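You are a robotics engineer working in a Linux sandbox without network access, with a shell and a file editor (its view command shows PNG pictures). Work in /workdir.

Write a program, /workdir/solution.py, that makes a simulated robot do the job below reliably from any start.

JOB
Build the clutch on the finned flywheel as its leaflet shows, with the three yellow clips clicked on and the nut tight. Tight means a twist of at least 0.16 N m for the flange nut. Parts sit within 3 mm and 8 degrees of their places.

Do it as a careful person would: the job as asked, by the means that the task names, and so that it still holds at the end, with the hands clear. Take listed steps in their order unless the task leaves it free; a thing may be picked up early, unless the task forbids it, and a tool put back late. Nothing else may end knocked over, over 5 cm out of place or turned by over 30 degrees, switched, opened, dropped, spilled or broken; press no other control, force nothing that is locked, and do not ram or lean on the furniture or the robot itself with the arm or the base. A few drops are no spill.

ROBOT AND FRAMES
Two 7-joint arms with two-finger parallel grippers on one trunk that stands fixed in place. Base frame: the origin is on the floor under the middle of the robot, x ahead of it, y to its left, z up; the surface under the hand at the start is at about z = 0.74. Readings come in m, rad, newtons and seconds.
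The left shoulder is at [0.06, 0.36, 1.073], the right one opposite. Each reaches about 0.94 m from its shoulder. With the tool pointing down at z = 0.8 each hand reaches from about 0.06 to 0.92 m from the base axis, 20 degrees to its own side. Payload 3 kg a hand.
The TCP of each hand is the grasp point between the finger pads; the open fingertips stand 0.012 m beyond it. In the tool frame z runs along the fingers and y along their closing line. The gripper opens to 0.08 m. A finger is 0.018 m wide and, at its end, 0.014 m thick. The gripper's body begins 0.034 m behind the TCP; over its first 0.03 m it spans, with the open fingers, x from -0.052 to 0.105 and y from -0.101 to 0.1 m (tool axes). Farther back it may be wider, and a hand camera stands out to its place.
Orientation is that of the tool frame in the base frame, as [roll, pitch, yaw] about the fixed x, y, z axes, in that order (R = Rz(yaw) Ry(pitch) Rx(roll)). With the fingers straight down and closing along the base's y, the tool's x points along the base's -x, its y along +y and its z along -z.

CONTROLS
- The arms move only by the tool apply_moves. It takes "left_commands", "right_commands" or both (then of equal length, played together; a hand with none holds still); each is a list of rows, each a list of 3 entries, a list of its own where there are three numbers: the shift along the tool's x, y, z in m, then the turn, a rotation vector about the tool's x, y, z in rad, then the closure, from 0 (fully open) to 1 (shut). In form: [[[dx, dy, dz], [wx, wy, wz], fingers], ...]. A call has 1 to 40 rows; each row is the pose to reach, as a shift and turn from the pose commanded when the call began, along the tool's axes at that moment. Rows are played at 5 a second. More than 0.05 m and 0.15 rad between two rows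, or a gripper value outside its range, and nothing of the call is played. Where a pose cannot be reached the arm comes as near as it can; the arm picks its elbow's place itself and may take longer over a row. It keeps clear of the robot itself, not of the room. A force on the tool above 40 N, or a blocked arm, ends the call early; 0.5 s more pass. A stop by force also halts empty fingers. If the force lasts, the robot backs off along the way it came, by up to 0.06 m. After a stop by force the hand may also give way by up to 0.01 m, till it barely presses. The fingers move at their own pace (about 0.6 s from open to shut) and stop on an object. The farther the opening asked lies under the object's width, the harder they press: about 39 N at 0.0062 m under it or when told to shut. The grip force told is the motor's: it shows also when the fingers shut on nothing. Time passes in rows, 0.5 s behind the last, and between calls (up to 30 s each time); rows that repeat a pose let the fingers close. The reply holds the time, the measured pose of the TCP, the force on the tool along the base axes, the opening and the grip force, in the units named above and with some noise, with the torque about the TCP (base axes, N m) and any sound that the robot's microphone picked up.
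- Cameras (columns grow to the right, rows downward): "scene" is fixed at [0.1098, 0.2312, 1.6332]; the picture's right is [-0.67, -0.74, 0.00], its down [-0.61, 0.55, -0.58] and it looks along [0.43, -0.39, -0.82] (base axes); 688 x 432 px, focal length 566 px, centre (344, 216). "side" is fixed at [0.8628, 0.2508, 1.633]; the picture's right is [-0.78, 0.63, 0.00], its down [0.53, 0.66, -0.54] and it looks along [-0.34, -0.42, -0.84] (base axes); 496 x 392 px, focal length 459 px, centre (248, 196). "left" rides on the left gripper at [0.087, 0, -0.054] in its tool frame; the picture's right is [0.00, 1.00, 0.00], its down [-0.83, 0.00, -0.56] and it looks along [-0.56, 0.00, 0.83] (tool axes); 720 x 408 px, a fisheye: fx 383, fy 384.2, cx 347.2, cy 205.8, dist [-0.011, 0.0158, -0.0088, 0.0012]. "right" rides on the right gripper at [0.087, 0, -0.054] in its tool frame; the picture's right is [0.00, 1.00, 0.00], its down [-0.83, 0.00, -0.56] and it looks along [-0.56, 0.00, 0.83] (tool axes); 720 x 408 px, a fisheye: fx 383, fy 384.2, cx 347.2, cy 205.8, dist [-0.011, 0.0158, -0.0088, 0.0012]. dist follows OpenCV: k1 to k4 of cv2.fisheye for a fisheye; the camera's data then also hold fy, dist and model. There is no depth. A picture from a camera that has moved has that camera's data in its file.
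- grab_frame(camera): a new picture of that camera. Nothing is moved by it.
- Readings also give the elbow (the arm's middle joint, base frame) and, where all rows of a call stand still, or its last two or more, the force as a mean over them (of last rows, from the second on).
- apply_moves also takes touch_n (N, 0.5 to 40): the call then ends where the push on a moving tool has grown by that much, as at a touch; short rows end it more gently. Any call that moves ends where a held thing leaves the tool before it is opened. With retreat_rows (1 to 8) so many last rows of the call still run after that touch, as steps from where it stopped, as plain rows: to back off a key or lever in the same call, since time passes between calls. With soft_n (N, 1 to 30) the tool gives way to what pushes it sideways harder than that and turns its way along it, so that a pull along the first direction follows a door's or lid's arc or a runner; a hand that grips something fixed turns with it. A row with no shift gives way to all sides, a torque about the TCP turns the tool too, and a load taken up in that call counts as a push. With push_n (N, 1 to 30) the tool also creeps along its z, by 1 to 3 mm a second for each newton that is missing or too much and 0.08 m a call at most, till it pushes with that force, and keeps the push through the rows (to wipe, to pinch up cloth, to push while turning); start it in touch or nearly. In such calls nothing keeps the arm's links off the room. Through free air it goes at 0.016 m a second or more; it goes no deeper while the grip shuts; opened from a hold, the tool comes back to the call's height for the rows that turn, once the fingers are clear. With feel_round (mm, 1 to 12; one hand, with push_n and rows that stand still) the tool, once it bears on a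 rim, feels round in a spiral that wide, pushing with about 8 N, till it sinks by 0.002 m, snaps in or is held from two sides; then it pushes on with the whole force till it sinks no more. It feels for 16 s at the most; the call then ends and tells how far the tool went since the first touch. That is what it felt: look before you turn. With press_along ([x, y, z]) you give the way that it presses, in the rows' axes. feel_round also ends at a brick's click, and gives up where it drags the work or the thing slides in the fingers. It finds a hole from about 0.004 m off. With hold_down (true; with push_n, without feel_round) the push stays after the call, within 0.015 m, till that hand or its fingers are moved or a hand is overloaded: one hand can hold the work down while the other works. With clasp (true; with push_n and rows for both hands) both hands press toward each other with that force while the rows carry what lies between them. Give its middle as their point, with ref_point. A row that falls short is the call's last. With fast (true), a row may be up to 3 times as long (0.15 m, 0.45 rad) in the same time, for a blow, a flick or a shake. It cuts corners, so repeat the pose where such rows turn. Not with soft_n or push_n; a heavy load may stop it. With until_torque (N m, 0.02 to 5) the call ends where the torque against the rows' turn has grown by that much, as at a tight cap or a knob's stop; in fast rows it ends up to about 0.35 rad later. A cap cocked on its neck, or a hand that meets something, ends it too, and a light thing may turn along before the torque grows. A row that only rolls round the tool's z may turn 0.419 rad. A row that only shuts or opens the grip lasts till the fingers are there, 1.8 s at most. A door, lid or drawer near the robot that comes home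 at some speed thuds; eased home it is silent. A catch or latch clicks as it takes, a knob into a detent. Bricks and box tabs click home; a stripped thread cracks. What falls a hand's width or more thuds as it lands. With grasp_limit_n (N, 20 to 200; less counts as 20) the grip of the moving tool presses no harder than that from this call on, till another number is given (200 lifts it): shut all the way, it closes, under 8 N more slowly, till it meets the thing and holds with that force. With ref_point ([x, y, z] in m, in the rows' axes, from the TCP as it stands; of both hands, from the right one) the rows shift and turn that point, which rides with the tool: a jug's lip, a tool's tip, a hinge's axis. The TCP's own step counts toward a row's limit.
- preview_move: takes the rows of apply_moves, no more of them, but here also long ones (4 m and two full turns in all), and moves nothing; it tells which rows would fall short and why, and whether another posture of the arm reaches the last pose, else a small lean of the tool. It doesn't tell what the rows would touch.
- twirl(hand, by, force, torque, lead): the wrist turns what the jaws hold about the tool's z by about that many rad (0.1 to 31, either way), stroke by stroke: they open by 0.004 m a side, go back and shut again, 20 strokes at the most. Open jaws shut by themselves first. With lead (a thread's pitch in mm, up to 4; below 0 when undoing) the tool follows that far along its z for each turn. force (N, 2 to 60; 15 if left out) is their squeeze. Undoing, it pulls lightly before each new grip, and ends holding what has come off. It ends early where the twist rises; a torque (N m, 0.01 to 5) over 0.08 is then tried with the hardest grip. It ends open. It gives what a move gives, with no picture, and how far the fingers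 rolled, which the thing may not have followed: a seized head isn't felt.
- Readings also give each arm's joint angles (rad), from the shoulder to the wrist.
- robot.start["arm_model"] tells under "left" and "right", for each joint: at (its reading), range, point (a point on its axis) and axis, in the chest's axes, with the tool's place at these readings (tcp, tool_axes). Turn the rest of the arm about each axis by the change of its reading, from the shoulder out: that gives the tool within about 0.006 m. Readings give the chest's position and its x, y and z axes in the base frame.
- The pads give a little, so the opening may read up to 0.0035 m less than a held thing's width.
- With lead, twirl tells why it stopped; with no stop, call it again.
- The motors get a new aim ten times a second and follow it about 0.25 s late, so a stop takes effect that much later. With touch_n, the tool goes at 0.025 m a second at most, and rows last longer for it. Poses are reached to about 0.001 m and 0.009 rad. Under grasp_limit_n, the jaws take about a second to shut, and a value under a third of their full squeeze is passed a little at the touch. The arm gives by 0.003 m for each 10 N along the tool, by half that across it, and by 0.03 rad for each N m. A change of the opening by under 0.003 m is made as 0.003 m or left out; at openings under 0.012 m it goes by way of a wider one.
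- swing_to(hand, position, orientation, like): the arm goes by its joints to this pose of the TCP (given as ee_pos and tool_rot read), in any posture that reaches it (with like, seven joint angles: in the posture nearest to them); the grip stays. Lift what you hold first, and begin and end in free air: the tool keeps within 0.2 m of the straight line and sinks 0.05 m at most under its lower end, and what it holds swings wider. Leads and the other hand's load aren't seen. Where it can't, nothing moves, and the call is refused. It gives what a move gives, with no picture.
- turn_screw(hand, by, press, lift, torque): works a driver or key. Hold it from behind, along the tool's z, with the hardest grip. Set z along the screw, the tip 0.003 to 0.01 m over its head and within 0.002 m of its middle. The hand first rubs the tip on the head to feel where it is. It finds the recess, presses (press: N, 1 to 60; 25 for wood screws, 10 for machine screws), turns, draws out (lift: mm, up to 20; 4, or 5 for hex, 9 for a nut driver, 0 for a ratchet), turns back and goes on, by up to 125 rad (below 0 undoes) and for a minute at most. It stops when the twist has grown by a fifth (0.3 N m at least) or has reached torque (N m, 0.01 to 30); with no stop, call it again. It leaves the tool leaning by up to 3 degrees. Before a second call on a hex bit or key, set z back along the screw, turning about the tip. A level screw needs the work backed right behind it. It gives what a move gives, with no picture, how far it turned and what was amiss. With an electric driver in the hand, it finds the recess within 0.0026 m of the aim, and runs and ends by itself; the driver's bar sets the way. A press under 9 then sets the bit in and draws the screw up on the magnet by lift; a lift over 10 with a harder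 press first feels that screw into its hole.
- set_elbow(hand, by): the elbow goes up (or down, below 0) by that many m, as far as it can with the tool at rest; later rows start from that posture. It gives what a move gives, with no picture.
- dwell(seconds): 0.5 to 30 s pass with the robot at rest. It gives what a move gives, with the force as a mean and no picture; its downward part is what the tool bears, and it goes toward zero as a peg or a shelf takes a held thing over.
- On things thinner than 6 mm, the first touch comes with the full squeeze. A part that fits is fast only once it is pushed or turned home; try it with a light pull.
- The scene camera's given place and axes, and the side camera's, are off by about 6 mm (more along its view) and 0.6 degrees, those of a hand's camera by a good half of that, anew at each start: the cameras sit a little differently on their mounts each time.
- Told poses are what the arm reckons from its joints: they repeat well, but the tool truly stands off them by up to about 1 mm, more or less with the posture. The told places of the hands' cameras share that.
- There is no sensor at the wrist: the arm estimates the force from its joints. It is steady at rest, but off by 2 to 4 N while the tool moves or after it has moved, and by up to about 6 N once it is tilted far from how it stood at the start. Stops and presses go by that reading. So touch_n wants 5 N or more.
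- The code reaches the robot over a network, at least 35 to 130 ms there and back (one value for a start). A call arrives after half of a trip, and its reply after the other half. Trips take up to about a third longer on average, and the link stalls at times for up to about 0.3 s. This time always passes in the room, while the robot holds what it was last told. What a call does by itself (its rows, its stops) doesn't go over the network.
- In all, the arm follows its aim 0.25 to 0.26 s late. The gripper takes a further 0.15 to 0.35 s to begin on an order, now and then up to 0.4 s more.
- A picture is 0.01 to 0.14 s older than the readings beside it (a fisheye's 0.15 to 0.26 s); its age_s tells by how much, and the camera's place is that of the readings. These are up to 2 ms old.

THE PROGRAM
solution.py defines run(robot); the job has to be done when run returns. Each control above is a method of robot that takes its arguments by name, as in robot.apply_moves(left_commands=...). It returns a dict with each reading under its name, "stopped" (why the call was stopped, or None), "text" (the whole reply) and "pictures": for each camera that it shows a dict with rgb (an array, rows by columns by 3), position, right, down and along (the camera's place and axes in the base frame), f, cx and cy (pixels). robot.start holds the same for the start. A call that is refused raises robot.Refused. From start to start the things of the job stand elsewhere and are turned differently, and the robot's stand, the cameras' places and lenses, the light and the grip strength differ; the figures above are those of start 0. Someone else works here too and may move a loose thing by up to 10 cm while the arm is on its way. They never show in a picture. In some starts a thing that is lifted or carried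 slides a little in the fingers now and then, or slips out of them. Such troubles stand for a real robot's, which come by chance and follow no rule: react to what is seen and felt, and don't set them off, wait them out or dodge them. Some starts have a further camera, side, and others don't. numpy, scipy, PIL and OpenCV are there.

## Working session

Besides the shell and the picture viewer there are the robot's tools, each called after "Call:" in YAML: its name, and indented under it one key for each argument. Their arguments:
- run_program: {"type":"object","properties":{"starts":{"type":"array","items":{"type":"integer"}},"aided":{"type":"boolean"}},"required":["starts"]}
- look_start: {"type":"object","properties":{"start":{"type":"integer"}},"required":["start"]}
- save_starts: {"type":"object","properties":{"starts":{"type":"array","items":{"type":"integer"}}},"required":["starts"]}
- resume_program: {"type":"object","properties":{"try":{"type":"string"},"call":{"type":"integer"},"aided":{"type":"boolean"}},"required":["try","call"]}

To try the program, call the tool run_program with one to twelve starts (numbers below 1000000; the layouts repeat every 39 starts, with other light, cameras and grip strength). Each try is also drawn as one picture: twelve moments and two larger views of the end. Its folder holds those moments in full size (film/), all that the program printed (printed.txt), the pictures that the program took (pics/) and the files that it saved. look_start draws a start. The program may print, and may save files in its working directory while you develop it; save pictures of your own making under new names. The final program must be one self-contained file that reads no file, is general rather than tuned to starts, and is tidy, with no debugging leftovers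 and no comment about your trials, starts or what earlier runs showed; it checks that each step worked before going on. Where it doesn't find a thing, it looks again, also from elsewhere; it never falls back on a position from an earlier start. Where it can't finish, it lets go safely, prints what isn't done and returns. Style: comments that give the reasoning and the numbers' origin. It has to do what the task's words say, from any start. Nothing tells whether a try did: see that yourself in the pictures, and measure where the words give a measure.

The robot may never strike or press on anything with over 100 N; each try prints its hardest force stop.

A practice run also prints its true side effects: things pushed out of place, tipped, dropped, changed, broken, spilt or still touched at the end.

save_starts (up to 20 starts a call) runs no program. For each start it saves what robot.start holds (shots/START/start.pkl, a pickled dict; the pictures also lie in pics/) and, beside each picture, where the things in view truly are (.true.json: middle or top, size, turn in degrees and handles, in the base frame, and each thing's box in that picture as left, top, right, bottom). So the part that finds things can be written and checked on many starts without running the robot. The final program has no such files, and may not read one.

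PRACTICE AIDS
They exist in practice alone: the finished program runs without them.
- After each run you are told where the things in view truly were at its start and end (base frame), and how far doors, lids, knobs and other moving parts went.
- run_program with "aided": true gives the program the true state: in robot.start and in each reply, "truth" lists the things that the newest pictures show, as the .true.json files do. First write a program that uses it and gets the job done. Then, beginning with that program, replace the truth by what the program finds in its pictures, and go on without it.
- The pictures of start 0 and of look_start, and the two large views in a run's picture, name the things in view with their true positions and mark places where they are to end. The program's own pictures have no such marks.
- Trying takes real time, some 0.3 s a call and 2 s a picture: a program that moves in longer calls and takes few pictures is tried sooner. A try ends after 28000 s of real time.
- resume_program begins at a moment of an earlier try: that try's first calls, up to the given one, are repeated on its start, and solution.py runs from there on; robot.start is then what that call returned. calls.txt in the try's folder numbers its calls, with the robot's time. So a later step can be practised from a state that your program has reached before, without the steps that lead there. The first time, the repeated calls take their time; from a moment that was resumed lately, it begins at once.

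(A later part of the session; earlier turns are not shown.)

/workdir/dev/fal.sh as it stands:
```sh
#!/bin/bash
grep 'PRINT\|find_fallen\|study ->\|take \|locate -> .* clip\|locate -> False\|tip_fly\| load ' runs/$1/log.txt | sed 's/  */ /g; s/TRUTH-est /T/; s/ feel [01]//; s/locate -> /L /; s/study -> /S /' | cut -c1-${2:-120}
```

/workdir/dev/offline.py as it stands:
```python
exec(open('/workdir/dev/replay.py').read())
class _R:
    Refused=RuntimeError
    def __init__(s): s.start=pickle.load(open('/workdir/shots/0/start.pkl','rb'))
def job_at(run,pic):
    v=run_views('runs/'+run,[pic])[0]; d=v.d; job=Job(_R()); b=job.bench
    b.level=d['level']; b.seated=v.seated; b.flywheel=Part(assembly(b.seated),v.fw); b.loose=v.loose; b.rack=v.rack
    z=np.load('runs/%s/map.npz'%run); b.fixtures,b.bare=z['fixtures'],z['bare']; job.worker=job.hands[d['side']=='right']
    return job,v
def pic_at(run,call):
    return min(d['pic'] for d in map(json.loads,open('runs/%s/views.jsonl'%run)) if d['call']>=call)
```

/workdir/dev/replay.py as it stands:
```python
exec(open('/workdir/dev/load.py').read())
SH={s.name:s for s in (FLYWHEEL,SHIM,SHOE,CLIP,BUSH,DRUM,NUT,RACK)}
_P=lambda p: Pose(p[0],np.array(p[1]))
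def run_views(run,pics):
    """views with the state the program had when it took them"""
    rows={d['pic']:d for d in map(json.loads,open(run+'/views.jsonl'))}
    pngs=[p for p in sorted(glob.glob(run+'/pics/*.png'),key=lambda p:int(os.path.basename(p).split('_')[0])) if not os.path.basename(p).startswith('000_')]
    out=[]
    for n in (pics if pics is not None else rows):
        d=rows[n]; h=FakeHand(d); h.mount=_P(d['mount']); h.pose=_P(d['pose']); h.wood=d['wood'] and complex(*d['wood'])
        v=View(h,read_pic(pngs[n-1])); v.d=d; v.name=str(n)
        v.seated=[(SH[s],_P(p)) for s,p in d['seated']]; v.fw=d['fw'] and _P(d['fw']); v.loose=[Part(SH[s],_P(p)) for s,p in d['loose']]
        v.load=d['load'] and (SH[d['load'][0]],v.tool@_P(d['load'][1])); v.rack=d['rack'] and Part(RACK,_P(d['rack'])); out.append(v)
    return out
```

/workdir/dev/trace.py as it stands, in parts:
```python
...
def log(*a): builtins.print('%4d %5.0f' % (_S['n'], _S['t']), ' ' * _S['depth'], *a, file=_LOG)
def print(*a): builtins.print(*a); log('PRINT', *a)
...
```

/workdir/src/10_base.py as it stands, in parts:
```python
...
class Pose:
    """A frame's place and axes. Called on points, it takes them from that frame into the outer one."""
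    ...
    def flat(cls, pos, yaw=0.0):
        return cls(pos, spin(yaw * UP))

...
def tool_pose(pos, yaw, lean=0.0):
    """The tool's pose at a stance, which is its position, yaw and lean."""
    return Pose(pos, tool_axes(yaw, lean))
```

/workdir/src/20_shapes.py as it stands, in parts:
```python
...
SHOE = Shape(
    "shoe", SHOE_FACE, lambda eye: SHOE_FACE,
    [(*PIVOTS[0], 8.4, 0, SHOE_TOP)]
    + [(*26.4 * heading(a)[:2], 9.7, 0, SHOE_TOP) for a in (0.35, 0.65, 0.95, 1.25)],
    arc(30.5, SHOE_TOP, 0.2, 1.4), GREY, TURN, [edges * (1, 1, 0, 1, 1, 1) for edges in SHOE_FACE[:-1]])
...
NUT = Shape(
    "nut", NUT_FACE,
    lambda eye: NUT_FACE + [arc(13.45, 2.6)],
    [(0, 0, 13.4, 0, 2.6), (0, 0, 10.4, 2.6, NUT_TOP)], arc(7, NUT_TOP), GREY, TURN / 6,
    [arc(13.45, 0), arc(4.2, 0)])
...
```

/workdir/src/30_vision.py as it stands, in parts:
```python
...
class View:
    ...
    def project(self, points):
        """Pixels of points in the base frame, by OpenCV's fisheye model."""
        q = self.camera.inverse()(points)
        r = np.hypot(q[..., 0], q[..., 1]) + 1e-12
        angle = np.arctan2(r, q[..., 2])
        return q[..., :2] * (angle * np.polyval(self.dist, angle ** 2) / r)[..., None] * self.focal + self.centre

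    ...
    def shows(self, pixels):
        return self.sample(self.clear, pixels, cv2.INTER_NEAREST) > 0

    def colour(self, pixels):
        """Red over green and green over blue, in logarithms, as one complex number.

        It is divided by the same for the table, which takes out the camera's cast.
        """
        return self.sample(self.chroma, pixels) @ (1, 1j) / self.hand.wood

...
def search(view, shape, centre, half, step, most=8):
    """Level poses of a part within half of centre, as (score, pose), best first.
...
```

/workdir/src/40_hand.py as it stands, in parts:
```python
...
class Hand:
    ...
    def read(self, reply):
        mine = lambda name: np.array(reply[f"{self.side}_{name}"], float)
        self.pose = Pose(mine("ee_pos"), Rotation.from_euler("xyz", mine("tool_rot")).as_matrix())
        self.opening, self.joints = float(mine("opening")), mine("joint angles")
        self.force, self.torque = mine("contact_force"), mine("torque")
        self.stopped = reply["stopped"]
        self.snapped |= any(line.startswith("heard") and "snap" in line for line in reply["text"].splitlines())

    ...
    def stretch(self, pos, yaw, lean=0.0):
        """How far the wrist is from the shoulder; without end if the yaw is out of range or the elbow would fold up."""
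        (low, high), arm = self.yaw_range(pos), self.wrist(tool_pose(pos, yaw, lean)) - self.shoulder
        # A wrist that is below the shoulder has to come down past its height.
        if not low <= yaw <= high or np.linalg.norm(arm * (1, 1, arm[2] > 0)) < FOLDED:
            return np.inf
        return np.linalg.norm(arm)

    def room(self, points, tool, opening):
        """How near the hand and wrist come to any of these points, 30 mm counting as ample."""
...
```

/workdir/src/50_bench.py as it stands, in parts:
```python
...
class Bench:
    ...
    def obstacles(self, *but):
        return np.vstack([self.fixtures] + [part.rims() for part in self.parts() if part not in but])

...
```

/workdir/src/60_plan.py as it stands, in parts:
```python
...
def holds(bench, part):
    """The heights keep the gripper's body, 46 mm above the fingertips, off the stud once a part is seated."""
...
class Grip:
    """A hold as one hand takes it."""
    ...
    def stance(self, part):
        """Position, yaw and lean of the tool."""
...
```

View /workdir/tmp/v.png

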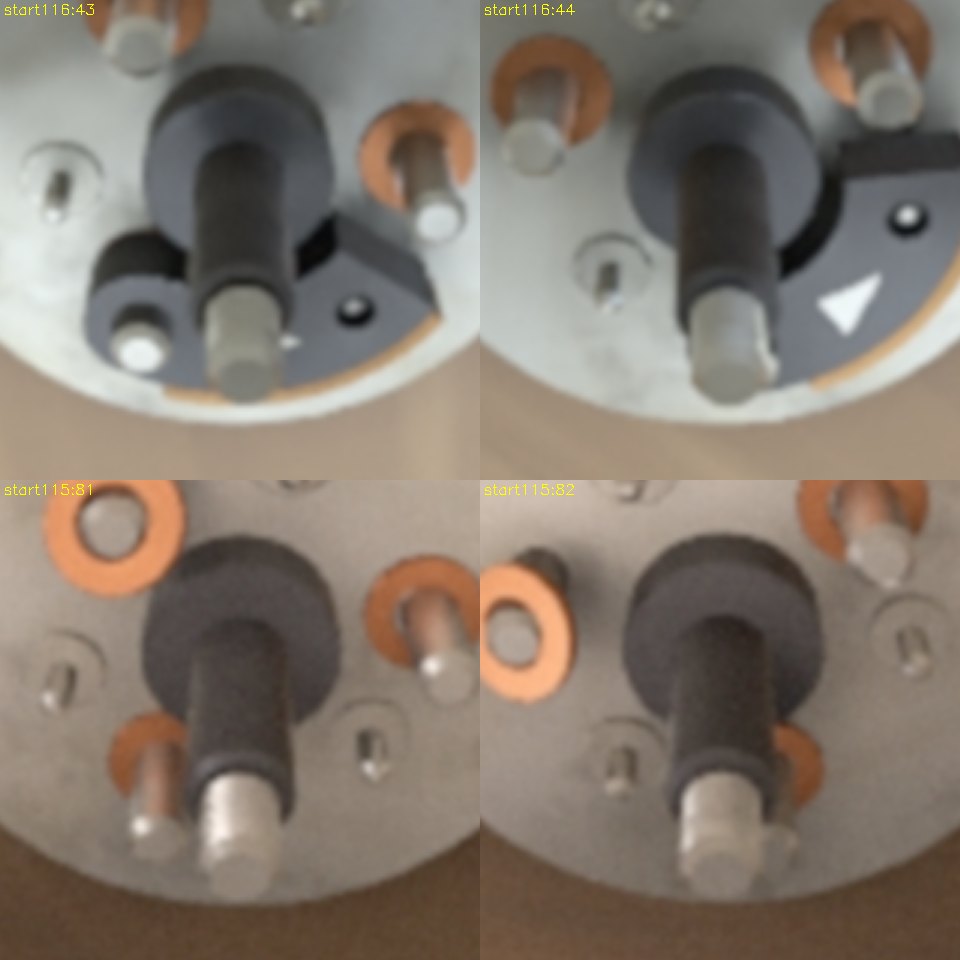

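```bash
cd /workdir; cat > tmp/col.py <<'E'
exec(open('/workdir/dev/offline.py').read())
import re
for run in sorted(glob.glob('runs/04[145]_*')):
    L=open(run+'/log.txt').read().split('\n'); out={}; last=None
    for l in L:
        m=re.search(r'look -> pic (\d+)',l)
        if m: last=int(m.group(1))
        m=re.search(r'locate -> True (shoe|nut|drum|flywheel) \[\s*(\S+)\s+(\S+)\s+(\S+)\s*\] y(\S+)',l)
        if m:
            v=run_views(run,[last])[0]; sh=SH[m.group(1)]
            p=Pose.flat(np.array([float(m.group(2)),float(m.group(3)),740+float(m.group(4).rstrip(']'))])/1000,np.radians(float(m.group(5))))
            px=v.project(p(sh.skin)); c=v.colour(px)[v.shows(px)]
            out.setdefault(sh.name,[]).append(np.median(c.real)+1j*np.median(c.imag))
        if 'find_on_seat -> shoe' in l:
            v=run_views(run,[last])[0]
            if v.d['pending']:
                p=v.fw@_P(v.d['pending'][1]); px=v.project(p(SHOE.skin)); c=v.colour(px)[v.shows(px)]
                out.setdefault('seat',[]).append(np.median(c.real)+1j*np.median(c.imag))
    f=lambda cs:'%.2f..%.2f i%.2f..%.2f'%(min(np.real(cs)),max(np.real(cs)),min(np.imag(cs)),max(np.imag(cs)))
    print(run[-8:],'w%.2f%+.2fj'%(v.hand.wood.real,v.hand.wood.imag),' '.join('%s %s'%(k[:4],f(c)) for k,c in sorted(out.items()) if k!='drum'))
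E
python3 tmp/col.py 2>&1 | cut -c1-170
```

```text
start103 w0.21+0.30j flyw 0.28..0.29 i0.17..0.18 nut 0.38..0.38 i0.18..0.18 seat -0.01..0.23 i0.07..0.12 shoe -0.05..0.15 i0.01..0.06
start104 w0.23+0.22j flyw 0.14..0.29 i0.01..0.08 nut 0.15..0.33 i0.02..0.06 seat -0.09..0.25 i-0.16..-0.05 shoe -0.02..0.18 i-0.17..-0.00
start106 w0.28+0.34j flyw 0.33..0.40 i0.07..0.11 nut 0.02..0.41 i-0.00..0.09 seat 0.19..0.29 i-0.02..-0.01 shoe 0.17..0.31 i-0.02..0.05
start108 w0.20+0.22j flyw 0.16..0.24 i0.08..0.14 nut 0.00..0.39 i-0.00..0.14 seat -0.11..0.01 i-0.07..-0.04 shoe -0.12..0.18 i-0.09..-0.06
_start88 w0.31+0.30j flyw 0.38..0.38 i0.06..0.06 nut 0.32..0.32 i0.04..0.04 seat 0.08..0.25 i-0.14..-0.08 shoe 0.11..0.17 i-0.12..-0.12
_start98 w0.23+0.31j flyw 0.36..0.38 i0.16..0.18 nut 0.17..0.42 i0.10..0.16 seat 0.09..0.22 i0.03..0.13 shoe 0.04..0.10 i0.01..0.05
start106 w0.28+0.34j flyw 0.41..0.41 i0.12..0.12 nut 0.18..0.41 i0.07..0.09 seat 0.20..0.29 i-0.02..-0.01 shoe 0.20..0.28 i-0.00..0.04
start108 w0.20+0.22j flyw 0.19..0.19 i0.13..0.13 nut 0.00..0.28 i0.05..0.12 seat -0.11..0.07 i-0.06..-0.01 shoe -0.12..0.21 i-0.08..-0.05
start109 w0.25+0.32j flyw 0.38..0.38 i0.13..0.13 nut 0.19..0.19 i0.09..0.09 seat 0.13..0.27 i0.00..0.04 shoe 0.12..0.24 i-0.08..0.04
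start110 w0.21+0.27j flyw 0.29..0.33 i0.15..0.15 nut 0.36..0.36 i0.14..0.14 seat -0.04..0.31 i0.01..0.02 shoe -0.02..0.14 i-0.01..0.02
start111 w0.25+0.26j flyw 0.29..0.29 i0.09..0.10 nut 0.16..0.37 i0.02..0.14 seat -0.01..0.08 i-0.08..-0.06 shoe -0.01..0.14 i-0.08..-0.04
start112 w0.33+0.34j flyw 0.41..0.42 i0.04..0.05 nut 0.47..0.47 i0.04..0.04 seat 0.26..0.36 i-0.10..-0.07 shoe 0.15..0.27 i-0.12..-0.02
start113 w0.21+0.23j flyw 0.09..0.13 i0.04..0.08 seat -0.17..0.01 i-0.11..-0.10 shoe -0.18..-0.14 i-0.12..-0.10
start114 w0.30+0.29j flyw 0.33..0.33 i0.04..0.04 nut 0.33..0.39 i0.03..0.05 seat 0.12..0.22 i-0.11..-0.09 shoe 0.05..0.20 i-0.16..0.03
start115 w0.34+0.31j flyw 0.41..0.42 i0.03..0.03
start116 w0.16+0.21j flyw -0.00..0.01 i0.18..0.19 seat -0.36..-0.33 i0.02..0.04 shoe -0.35..-0.35 i0.02..0.02
start117 w0.26+0.31j flyw 0.32..0.38 i0.06..0.11 nut 0.41..0.41 i0.10..0.10 seat 0.12..0.19 i-0.04..-0.02 shoe 0.11..0.19 i-0.05..-0.02
start118 w0.27+0.31j flyw 0.26..0.39 i-0.00..0.08 nut 0.38..0.42 i0.08..0.08 seat 0.15..0.24 i-0.08..-0.01 shoe 0.11..0.25 i-0.09..-0.02
start119 w0.27+0.28j flyw 0.37..0.37 i0.08..0.08 nut 0.15..0.15 i-0.01..-0.01 seat 0.17..0.36 i-0.09..-0.03 shoe 0.12..0.25 i-0.08..-0.06
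start120 w0.28+0.27j flyw 0.36..0.36 i0.06..0.06 nut 0.40..0.40 i0.06..0.06 seat 0.07..0.53 i-0.12..-0.00 shoe 0.11..0.23 i-0.14..-0.08
start121 w0.24+0.27j flyw 0.34..0.44 i0.13..0.16 nut 0.39..0.39 i0.14..0.14 seat -0.01..0.08 i-0.05..-0.02 shoe 0.01..0.13 i-0.04..-0.02
start122 w0.24+0.22j flyw 0.13..0.25 i-0.01..0.06 nut 0.27..0.28 i0.04..0.05 seat -0.04..0.18 i-0.17..-0.09 shoe -0.12..0.18 i-0.18..-0.10
start123 w0.23+0.25j flyw 0.25..0.25 i0.12..0.12 nut 0.37..0.37 i0.12..0.12 seat -0.03..0.22 i-0.05..-0.02 shoe -0.06..0.25 i-0.06..-0.01
start124 w0.22+0.29j flyw 0.30..0.30 i0.16..0.16 nut 0.19..0.19 i0.13..0.13 seat 0.04..0.10 i0.03..0.05 shoe -0.01..0.06 i0.01..0.03
```

```bash
cd /workdir; cat > tmp/n2.py <<'E'
exec(open('/workdir/dev/offline.py').read())
run='045_start113'
job,v=job_at(run,pic_at(run,780)); b=job.bench
nut=[p for p in b.loose if p.shape is NUT][0]; print(nut.middle,np.degrees(nut.yaw))
f=b.fixtures; m=(abs(f[:,1]+0.113)<0.004)&(f[:,0]>0.85); print(np.round(f[m][::3][:12]*1000))
ob=b.obstacles(nut)
for h in job.hands:
  hold=holds(b,nut)[0]
  for turn in hold.turns:
    row=[]
    for lean in (-0.6,-0.45,-0.3,-0.15,0,0.15,0.3,0.4):
        g=Grip(h,hold,turn,lean,0); pos,yaw,_=g.stance(nut)
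        row.append('%4.0f/%2.0f'%(min(h.stretch(pos,yaw,lean),9)*1000,h.room(ob,tool_pose(pos,yaw,lean),hold.opening)*1000))
    print(h.side[0],'%5.2f'%yaw,*row)
E
python3 tmp/n2.py
```

```text
[ 0.89   -0.1123  0.7395] 35.714061585552976
[[ 970. -115.  749.]
 [ 975. -110.  758.]
 [ 985. -115.  776.]
 [ 990. -110.  785.]
 [1000. -115.  803.]
 [1005. -110.  812.]
 [1015. -115.  830.]
 [1020. -110.  839.]
 [1030. -115.  857.]
 [1035. -110.  866.]
 [1045. -115.  884.]
 [1050. -110.  893.]]
l -4.09 9000/23 9000/17 9000/11 9000/ 4 9000/ 0 9000/ 0 9000/ 0 9000/ 0
l -3.04  799/30  813/30  831/24  853/ 7  873/ 0  896/ 0  924/ 0  944/ 0
l -1.99  896/20  888/12  881/ 6  876/ 3  873/ 0  871/ 0  871/ 0  871/ 0
l -0.95  996/ 0  963/ 0  930/ 0  899/ 0  873/ 0  851/ 1  827/ 6  813/11
l  0.10  984/ 0  954/16  924/28  896/30  873/30  853/30  831/30  819/30
l  1.15  874/ 0  872/ 0  871/ 0  871/ 0  873/ 0  876/ 0  881/ 4  886/ 8
r  2.19  761/23  764/17  770/11  777/ 4  785/ 0  795/ 0  807/ 0  816/ 0
r  3.24  700/30  715/30  735/24  761/ 7  785/ 0  812/ 0  846/ 0  870/ 0
r -1.99 9000/20 9000/12 9000/ 6 9000/ 3 9000/ 0 9000/ 0 9000/ 0 9000/ 0
r -0.95  836/ 0  821/ 0  807/ 0  795/ 0  785/ 0  777/ 1  770/ 6  766/11
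r  0.10  917/ 0  881/16  846/28  812/30  785/30  761/30  735/30  721/30
r  1.15  876/ 0  851/ 0  826/ 0  803/ 0  785/ 0  769/ 0  752/ 4  742/ 8
```

```bash
cd /workdir; for s in 118 121 122 115; do echo == $s; grep -B7 -m1 'Setback 1' runs/045_start$s/log.txt | sed 's/  */ /g' | cut -c1-130; grep 'survey ->' runs/045_start$s/log.txt | head -3 | sed 's/  */ /g' | cut -c1-60; done
```

```text
== 118
 427 526 . r [ 581.2 -169.8 113.8] o33.6 F [-1.2, 0.4, 0.2] Tz -0.01 e-302 
 427 526 carry -> True
 429 527 look -> pic 98 yaw 0.42 lean 0.00
 429 527 refit drum [0. 0. 0.] m0.95
 429 527 load drum [ 0.2 -0. 36.1] shift [0. 0. 0.] tilt 0.01 m0.95 
 429 527 locate -> False drum [ 658.9 -104.9 21.9] y0.0 t0.00 m0.13 
 429 527 locate -> False flywheel [ 658.9 -104.9 -0.1] y114.0 t0.00 m0.00 
 429 527 PRINT Setback 1: the flywheel is not where it was.
 40 39 survey -> fw [ 653.6 -105.9 0. ] y116.0 t0.00; drum [
 473 574 survey -> fw [ 658.6 -105.1 -0.1] y114.0 t0.00; dru
 564 682 survey -> fw [ 660.3 -104.3 -0.1] y114.0 t0.00; nut
== 121
 167 220 . r [ 648.8 -121.3 55.9] o15.6 F [0.4, 1.9, -0.3] Tz 0.09 e-235 
 168 222 . r [ 648.7 -121.1 54.9] o15.6 F [0.1, 0.6, -0.1] Tz -0.06 e-215 
 169 223 . r [ 648.9 -122. 55.2] o15.6 F [-0.2, 0.6, 1.0] Tz -0.03 e-216 
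 171 224 look -> pic 44 yaw -1.49 lean 0.00
 171 224 refit shim [0.1 0.1 0.1] m0.95
 171 224 load shim [0.3 0.1 9.7] shift [0. 0.2 0. ] tilt 0.00 m0.95 
 171 224 locate -> False flywheel [ 636.7 -144. 0.7] y57.5 t0.00 m0.27 
 171 224 PRINT Setback 1: the flywheel is not where it was.
 40 41 survey -> fw [ 629.6 -130.8 0. ] y58.0 t0.00; drum [ 
 216 274 survey -> fw [ 615. -135.3 0.7] y62.0 t0.00; drum [
== 122
 53 72 look -> pic 16 yaw -0.92 lean -0.00
 53 72 route -> (1, True)
 54 76 . r [ 607.8 -119.9 100.8] o80.0 F [0.8, -0.8, 1.3] Tz 0.04 e-271 swing 
 56 77 look -> pic 17 yaw 1.88 lean -0.00
 56 77 route -> (1, True)
 57 80 . r [ 597.1 -136.4 100.3] o80.0 F [1.3, 0.3, -0.2] Tz 0.05 e-282 swing 
 59 81 look -> pic 18 yaw 3.27 lean -0.00
 59 81 PRINT Setback 1: the pictures of the flywheel do not agree.
 40 43 survey -> fw [ 612.2 -134.4 0. ] y98.0 t0.00; drum [ 
 99 125 survey -> fw [ 690.8 -191.6 0. ] y92.0 t0.00; drum [
 520 642 survey -> fw [ 696.4 -192.8 -0.1] y96.0 t0.00; drum
== 115
 145 182 measure_flywheel -> [425.1 -23.7 -0.2] y82.8 t0.00 m0.86
 146 191 . r [428.1 1.7 54.5] o15.8 F [0.1, -1.5, 0.8] Tz -0.03 e-208 
 147 193 . r [428. 2.3 53.4] o15.8 F [-0.4, 0.5, -1.2] Tz -0.04 e-194 
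 149 194 look -> pic 39 yaw -1.10 lean 0.00
 149 194 refit shim [ 0.1 -0. 0.1] m0.95
 149 194 load shim [-0.8 -0. 10.1] shift [0. 0. 0.] tilt 0.01 m0.95 
 149 194 locate -> False flywheel [425.1 -23.5 -0.6] y84.7 t0.00 m0.23 
 149 194 PRINT Setback 1: the flywheel is not where it was.
 40 40 survey -> fw [424.6 -24. 0. ] y82.0 t0.00; drum [ 689
 194 250 survey -> fw [399.2 -19.6 -0.6] y82.0 t0.00; drum [
 260 332 survey -> fw [398.5 -18.4 -0.6] y82.0 t0.00; drum [
```

```bash
cd /workdir; cat > tmp/col2.py <<'E'
exec(open('/workdir/dev/offline.py').read())
import re
D={}
for run in sorted(glob.glob('runs/04[0145]_*')):
    L=open(run+'/log.txt').read().split('\n'); last=None; pend=None
    for l in L:
        m=re.search(r'look -> pic (\d+)',l)
        if m:
            last=int(m.group(1))
            if pend:
                v=run_views(run,[last])[0]; sh,p=pend; pend=None
                px=v.project(p(sh.skin)); c=(v.colour(px)*v.hand.wood)[v.shows(px)]
                if len(c): D.setdefault(sh.name,[]).append((run[-7:],v.hand.wood,np.median(c.real)+1j*np.median(c.imag)))
        m=re.search(r'take (shoe|nut|drum|shim|clip|bush) \[\s*(\S+)\s+(\S+)\s+(\S+)\s*\] y(\S+) t0.0',l)
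        if m:
            pend=SH[m.group(1)],Pose.flat(np.array([float(m.group(2)),float(m.group(3)),740+float(m.group(4).rstrip(']'))])/1000,np.radians(float(m.group(5))))
pickle.dump(D,open('tmp/col2.pkl','wb'))
for k,rows in D.items():
    w=np.array([r[1] for r in rows]); c=np.array([r[2] for r in rows])
    for name,x in (('ratio',c/w),('diff',1+(c-w)/(0.25+0.28j))):
        print(k,name,len(x),'re',np.percentile(x.real,[0,3,50,97,100]).round(2),'im',np.percentile(x.imag,[0,3,50,97,100]).round(2))
E
python3 tmp/col2.py
```

```text
shim ratio 103 re [1.61 1.66 2.28 2.8  2.81] im [-0.38 -0.3  -0.1   0.05  0.12]
shim diff 103 re [1.72 1.74 2.32 2.48 2.61] im [-0.27 -0.22 -0.1  -0.04  0.  ]
shoe ratio 120 re [-0.23 -0.13  0.17  0.38  1.22] im [-0.17 -0.15 -0.04  0.08  0.1 ]
shoe diff 120 re [-0.05 -0.03  0.16  0.37  1.26] im [-0.13 -0.11 -0.03  0.03  0.14]
clip ratio 96 re [1.2  1.94 3.58 4.4  4.49] im [0.02 1.06 2.2  3.05 3.58]
clip diff 96 re [1.16 2.22 3.52 4.19 4.49] im [0.01 1.27 2.22 2.77 2.91]
bush ratio 34 re [2.01 2.11 2.53 2.92 2.95] im [0.88 0.91 1.08 1.43 1.44]
bush diff 34 re [1.86 2.28 2.47 2.78 2.84] im [0.79 1.03 1.1  1.32 1.36]
drum ratio 35 re [0.03 0.05 0.18 0.34 0.36] im [-0.12 -0.11 -0.03  0.1   0.11]
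drum diff 35 re [0.12 0.15 0.2  0.28 0.29] im [-0.06 -0.04 -0.02  0.01  0.02]
nut ratio 39 re [0.   0.08 0.42 0.49 0.5 ] im [-0.07 -0.02  0.11  0.19  0.19]
nut diff 39 re [-0.05  0.05  0.4   0.56  0.6 ] im [-0.04  0.02  0.11  0.15  0.16]
```

```bash
cd /workdir; awk '$1>=146 && $1<=171' runs/045_start121/log.txt | grep -v 'refit\|load shim\|route' | sed 's/  */ /g' | cut -c1-120; echo; awk '$1>=140 && $1<=149' runs/045_start115/log.txt | grep 'look\| \. ' | sed 's/  */ /g' | cut -c1-120; cat tmp/m5.py
```

```text
 147 172 look -> pic 39 yaw -0.00 lean 0.00
 148 174 . r [595.9 86. 40. ] o15.6 F [-0.6, 0.1, -0.9] Tz -0.1 e-172 
 149 181 . r [660.6 -69.1 57.4] o15.6 F [-1.9, 1.0, -0.3] Tz -0.15 e-342 
 149 181 carry -> True
 151 182 look -> pic 40 yaw 3.61 lean 0.00
 151 182 measure_flywheel -> [ 628. -129.8 0.7] y61.9 t0.00 m0.94
 152 191 . r [ 643.1 -104.3 59. ] o15.6 F [1.7, 0.3, 2.5] Tz -0.02 e-229 
 153 193 . r [ 639. -108.2 55.8] o15.6 F [-0.9, 1.1, -0.1] Tz -0.14 e-213 
 153 193 line_up 
 155 194 look -> pic 41 yaw -1.46 lean 0.00
 155 194 locate -> True flywheel [ 623.1 -131.5 0.7] y60.5 t0.00 m0.87 
 155 194 measure_flywheel -> [ 623.1 -131.5 0.7] y60.5 t0.00 m0.87
 156 203 . r [ 636.6 -109.6 56.2] o15.6 F [-1.3, -0.1, -0.2] Tz -0.06 e-352 
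 157 205 . r [ 635.4 -109.2 55.1] o15.6 F [-0.8, -0.1, 0.4] Tz -0.08 e-367 
 158 205 . r [ 634.9 -109. 55.4] o15.6 F [-0.2, -0.9, 0.5] Tz -0.03 e-368 
 159 206 . r [ 635. -109.4 55.3] o15.6 F [0.8, -0.3, -0.4] Tz -0.05 e-368 
 161 207 look -> pic 42 yaw 3.60 lean 0.00
 161 207 locate -> True flywheel [ 636.2 -143.7 0.7] y60.1 t0.00 m0.90 
 161 207 measure_flywheel -> [ 636.2 -143.7 0.7] y60.1 t0.00 m0.90
 162 209 . r [ 648.6 -122.1 55.4] o15.6 F [-1.0, -0.6, 0.1] Tz -0.02 e-372 
 163 209 . r [ 648.6 -122.1 55.4] o15.6 F [-1.1, -0.3, 0.4] Tz -0.04 e-372 
 164 210 . r [ 648.7 -122.1 55.5] o15.6 F [-1.0, -0.3, 0.3] Tz -0.04 e-372 
 166 211 look -> pic 43 yaw 3.59 lean 0.00
 166 211 measure_flywheel -> [ 636.2 -143.6 0.8] y60.3 t0.00 m0.88
 167 220 . r [ 648.8 -121.3 55.9] o15.6 F [0.4, 1.9, -0.3] Tz 0.09 e-235 
 168 222 . r [ 648.7 -121.1 54.9] o15.6 F [0.1, 0.6, -0.1] Tz -0.06 e-215 
 169 223 . r [ 648.9 -122. 55.2] o15.6 F [-0.2, 0.6, 1.0] Tz -0.03 e-216 
 171 224 look -> pic 44 yaw -1.49 lean 0.00
 171 224 locate -> False flywheel [ 636.7 -144. 0.7] y57.5 t0.00 m0.27 
 171 224 PRINT Setback 1: the flywheel is not where it was.
 171 224 put_down shim

 140 176 . r [428.7 2.2 100.3] o15.8 F [1.0, -0.4, 0.5] Tz -0.16 e-310 
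 141 178 . r [429.2 2.3 99.8] o15.8 F [-0.8, 0.1, -0.7] Tz -0.05 e-326 
 142 181 . r [428.7 2.8 53.7] o15.8 F [0.5, -0.4, 2.2] Tz -0.01 e-313 {'touch_n': 8} 
 143 181 . r [429.1 2.6 53.7] o15.8 F [0.1, -0.1, 1.5] Tz -0.05 e-313 
 145 182 look -> pic 38 yaw 3.98 lean 0.00
 146 191 . r [428.1 1.7 54.5] o15.8 F [0.1, -1.5, 0.8] Tz -0.03 e-208 
 147 193 . r [428. 2.3 53.4] o15.8 F [-0.4, 0.5, -1.2] Tz -0.04 e-194 
 149 194 look -> pic 39 yaw -1.10 lean 0.00
exec(open('/workdir/tmp/m1.py').read().split("if __name__")[0])
part=int(sys.argv[1])
for i,(name,views,_) in enumerate(sets()):
    if i%2!=part: continue
    t0=time.process_time(); b=Bench(); b.take_in(views); s=int(name.split('start')[1])
    bad=[(p.shape.name,p.middle.round(3)) for p in b.loose+[b.flywheel] if min([apart(p.middle,t) for t in truth(s,p.shape.name)] or [9])>0.012]
    print(name,len(b.loose),bad,'%.1fs'%(time.process_time()-t0),[(x[:2]*1000).round().astype(int).tolist() for x in b.spots if x[0]<0.9 and x[1]<0.15])
```

```bash
cd /workdir; for k in shim shoe clip bush drum nut; do echo -n "$k: "; for d in runs/04[145]_*; do awk -v k=$k '/mount ========/{s=$NF} /lower ->/{if(s==k) printf "%s\n", $NF}' $d/log.txt; done | sort -n | tr '\n' ' ' | awk '{n=NF; printf "n=%d min %s med %s top:", n, $1, $(int(n/2)); for(i=n-7;i<=n;i++) printf " %s",$i; print ""}'; done; grep -h "push_n': 27\|push_n': 30" runs/04[145]_*/log.txt | sed 's/.*F \[[^,]*, [^,]*, \([^]]*\)\].*push_n.: \([0-9]*\)}\(.*\)/\2 \3/; s/(right hand)//; s/(the re.*//; s/row [0-9]*/row/' | sort | uniq -c | sort -rn | head; grep -c 'push_n.: 27' runs/045_start121/log.txt; grep -l 'passed its limit' runs/04[145]_*/log.txt; grep -h 'passed its limit' runs/04[145]_*/log.txt | cut -c1-12,60-190; sed -n 1,30p tmp/m1.py | head -24
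```

```text
shim: n=77 min -0.8 med 0.2 top: 3.6 3.9 4.4 4.8 5.2 5.6 6.5 6.6
shoe: n=67 min -0.7 med -0.1 top: 0.5 0.6 0.6 0.7 0.7 0.8 0.9 0.9
clip: n=70 min -0.3 med 1.6 top: 3.9 3.9 3.9 4.0 4.0 4.0 4.1 4.5
bush: n=23 min -0.5 med 0.3 top: 0.5 0.5 0.6 0.8 0.8 1.0 1.4 1.4
drum: n=23 min 0.2 med 10.2 top: 14.6 14.9 14.9 15.1 15.3 15.9 17.0 17.1
nut: n=28 min 7.3 med 7.9 top: 9.1 9.1 9.3 9.4 9.5 9.6 9.6 9.7
     57 27  ['heard: snap']
      6 27  
      4 30  ['heard: snap']
      1 30  
      1 27  ['heard: snap', 'stopped in row : the force on the tool passed its limit at 54 N 
      1 27  ['heard: snap', 'stopped in row : the force on the tool passed its limit at 46 N 
      1 27  ['heard: snap', 'stopped in row : the force on the tool passed its limit at 40 N 
3
runs/041_start103/log.txt
runs/044_start106/log.txt
runs/045_start116/log.txt
runs/045_start121/log.txt
 289   371   2.2] Tz 0.03 e-384 {'push_n': 27} ['heard: snap', 'stopped in row 14 (right hand): the force on the tool passed its limit at 46 N 
 336   410  , 1.0] Tz 0.18 e-229 {'push_n': 27} ['heard: snap', 'stopped in row 7 (right hand): the force on the tool passed its limit at 40 N 
 819  1102  5] Tz -0.09 e-200  ['stopped in row 26 (right hand): the force on the tool passed its limit at 43 N (the readings are from after th
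 408   503   1.2] Tz 0.11 e-337 {'push_n': 27} ['heard: snap', 'stopped in row 4 (right hand): the force on the tool passed its limit at 54 N (
exec(open('/workdir/dev/replay.py').read())
sys.path.insert(0,'/workdir/tmp'); import lay
def truth(s,name): return [t['centre'] for t in lay.things(s%39) if name in t['name']]
def sets():
    for r in SURVEYS:
        v,th=survey_views(r); yield r[-11:],v,[t['centre'] for t in th if 'clip' in t['name']]
    for r in sorted(glob.glob('/workdir/runs/0[34][039]_start*')):
        if not os.path.exists(r+'/views.jsonl') or r.endswith(('030_start44',)): continue
        vs=run_views(r,list(range(1,13)))
        last=run_views(r,[13])[0]
        for side in ('left','right'):
            mine=[v for v in vs if v.hand.side==side]; h=mine[0].hand; h.mount=h.told_mount; find_pads(h,mine[0]); w=np.median(np.vstack([v.chroma[v.clear>0] for v in mine]),axis=0)@(1,1j)
            for v in mine: v.hand.mount=h.mount; v.hand.wood=w
        yield r[-12:],vs,truth(int(r.split('start')[1]),'clip')
if __name__=='__main__':
  out=[]
  for name,views,tr in sets():
    for i,view in enumerate(views):
        ahead = view.camera.pos + 0.13 * heading(bearing(view.camera.axes[:, 2]))
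        for score,pose in search(view,CLIP,np.append(ahead[:2],TABLE),0.25,MM,12):
            pose=fit([view],CLIP,pose,spread(2,turn=0.05),(3,2,2))
            around = arc(CLIP.radius / MM + 8, 0)[:, :3] + pose(CLIP.middle)
            if coloured(view,CLIP,pose):
                d=min(apart(pose.pos,t) for t in tr)
```

```bash
cd /workdir; for d in runs/04[145]_*; do awk -v d=${d: -3} '/mount ========/{s=$NF} /load shim/{ld=$0} /line_up ->/{lu=$0} /lower ->/{if(s=="shim" && $NF>2) {p=1; sub(/.*load shim/,"",ld); sub(/shift.*tilt/,"",ld); sub(/.*off/,"",lu); printf "%s lower %s held%s off%s", d, $NF, ld, lu}} /find_on_seat/{if(p){sub(/.*shim/,""); print " =>" $0; p=0}}' $d/log.txt; done | sed 's/  */ /g'; awk '$1>=812 && $1<=821' runs/045_start116/log.txt | sed 's/  */ /g' | cut -c1-150 | head -20
```

```text
106 lower 3.9 held [-0.5 0. 10.1] 0.02 m0.90 off [ 0. -0.1 25.7]106 lower 4.4 held [ 4.3 -0.3 6.9] 0.16 m1.00 off [ 0.2 -0.3 27.6] => [ 0.2 0.2 -0.6] y0.0 t0.00 m0.96 
t98 lower 4.8 held [-5.1 0.1 13.7] 0.03 m0.95 off [ 0.3 -0. 23.1] => None m0.35 None
t98 lower 6.6 held [-2.7 0.2 17.3] 0.06 m0.95 off [-0.2 -0.1 24.6] => None m0.38 None
110 lower 3.6 held [-1.5 -0.1 10.9] 0.01 m0.85 off [-0.2 -0.3 23.4] => [ 0.1 0.1 -0.5] y-0.0 t0.00 m1.00 
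111 lower 5.2 held [-1. -0.1 12.4] 0.00 m0.74 off [-0.1 0.2 24.6] => [ 0.2 0.2 -0.8] y-0.0 t0.00 m0.96 
112 lower 2.7 held [-0.4 -0. 9.5] 0.01 m0.95 off [-0. 0. 27.1] => None m1.00 None
113 lower 2.6 held [ 0.2 -0.1 9.1] 0.01 m0.90 off [-0.6 -0.5 25. ] => [ 0.2 0.2 -0.6] y-0.0 t0.00 m1.00 
115 lower 6.5 held [-1.9 -0. 13.2] 0.01 m0.63 off [-0.1 0.1 22.4] => None m0.55 None
116 lower 2.6 held [-1.3 -0. 9.9] 0.01 m1.00 off [ 0.4 0.1 28.8] => [ 0.1 -0.2 1.2] y-0.0 t0.00 m0.81 
117 lower 5.6 held [-2.7 -0. 12.6] 0.00 m0.95 off [ 0.3 -0.3 22.3] => [ 0.3 -0.3 -1. ] y0.0 t0.00 m0.92 
119 lower 2.5 held [-0.2 0. 9.4] 0.01 m1.00 off [ 0.3 0.1 27.7] => [0.2 0. 0.9] y-0.0 t0.00 m0.96 
120 lower 2.1 held [-1. -0.1 9. ] 0.00 m0.90 off [-0.2 -0. 26.4] => [ 0.2 0.3 -0.9] y0.0 t0.00 m0.96 
120 lower 2.7 held [-0.9 -0.1 10.2] 0.01 m0.90 off [ 0.2 0.3 24.5] => [-0. 0.2 -1. ] y-0.0 t0.00 m0.92 
122 lower 3.2 held [-0. 0. 9.9] 0.02 m0.90 off [ 0.2 0.1 24.2] => [ 0.1 0.4 -0.6] y-0.0 t0.00 m0.96 
 812 1088 . r [457.3 -62.6 89.5] o26.2 F [-0.5, -0.1, -0.2] Tz -0.06 e-260 
 813 1091 . r [456.4 -62.9 55.6] o26.2 F [-1.7, 0.6, -1.3] Tz 0.07 e-242 {'touch_n': 8} 
 814 1092 . r [456.3 -62.8 55.6] o11.7 F [-1.6, 0.4, -1.3] Tz 0.0 e-242 
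 816 1094 look -> pic 229 yaw 0.92 lean 0.00
 816 1094 refit flywheel [-0.2 -0.1 -0.1] m0.77
 817 1095 . r [456.2 -63.2 70.4] o11.7 F [-1.3, 1.4, -4.5] Tz 0.04 e-249 
 818 1096 . r [457.5 -62. 56.7] o11.7 F [-2.2, -1.5, -3.8] Tz -0.07 e-244 
 819 1102 . r [435.5 -42.5 76.6] o9.7 F [0.4, -0.9, 5.5] Tz -0.09 e-200 ['stopped in row 26 (right hand): the force on the tool passed its limit at 43
 819 1102 PRINT Setback 6: the right hand did not get where it was sent.
 819 1102 put_down flywheel
 820 1104 . r [480.1 -76.5 74.5] o7.0 F [-3.3, 7.0, 21.1] Tz 0.08 e-244 
 820 1104 PRINT While putting down: the flywheel has left the fingers.
 821 1106 . r [480.7 -76.7 74.5] o15.2 F [-1.0, 1.9, -0.6] Tz 0.05 e-245 
```

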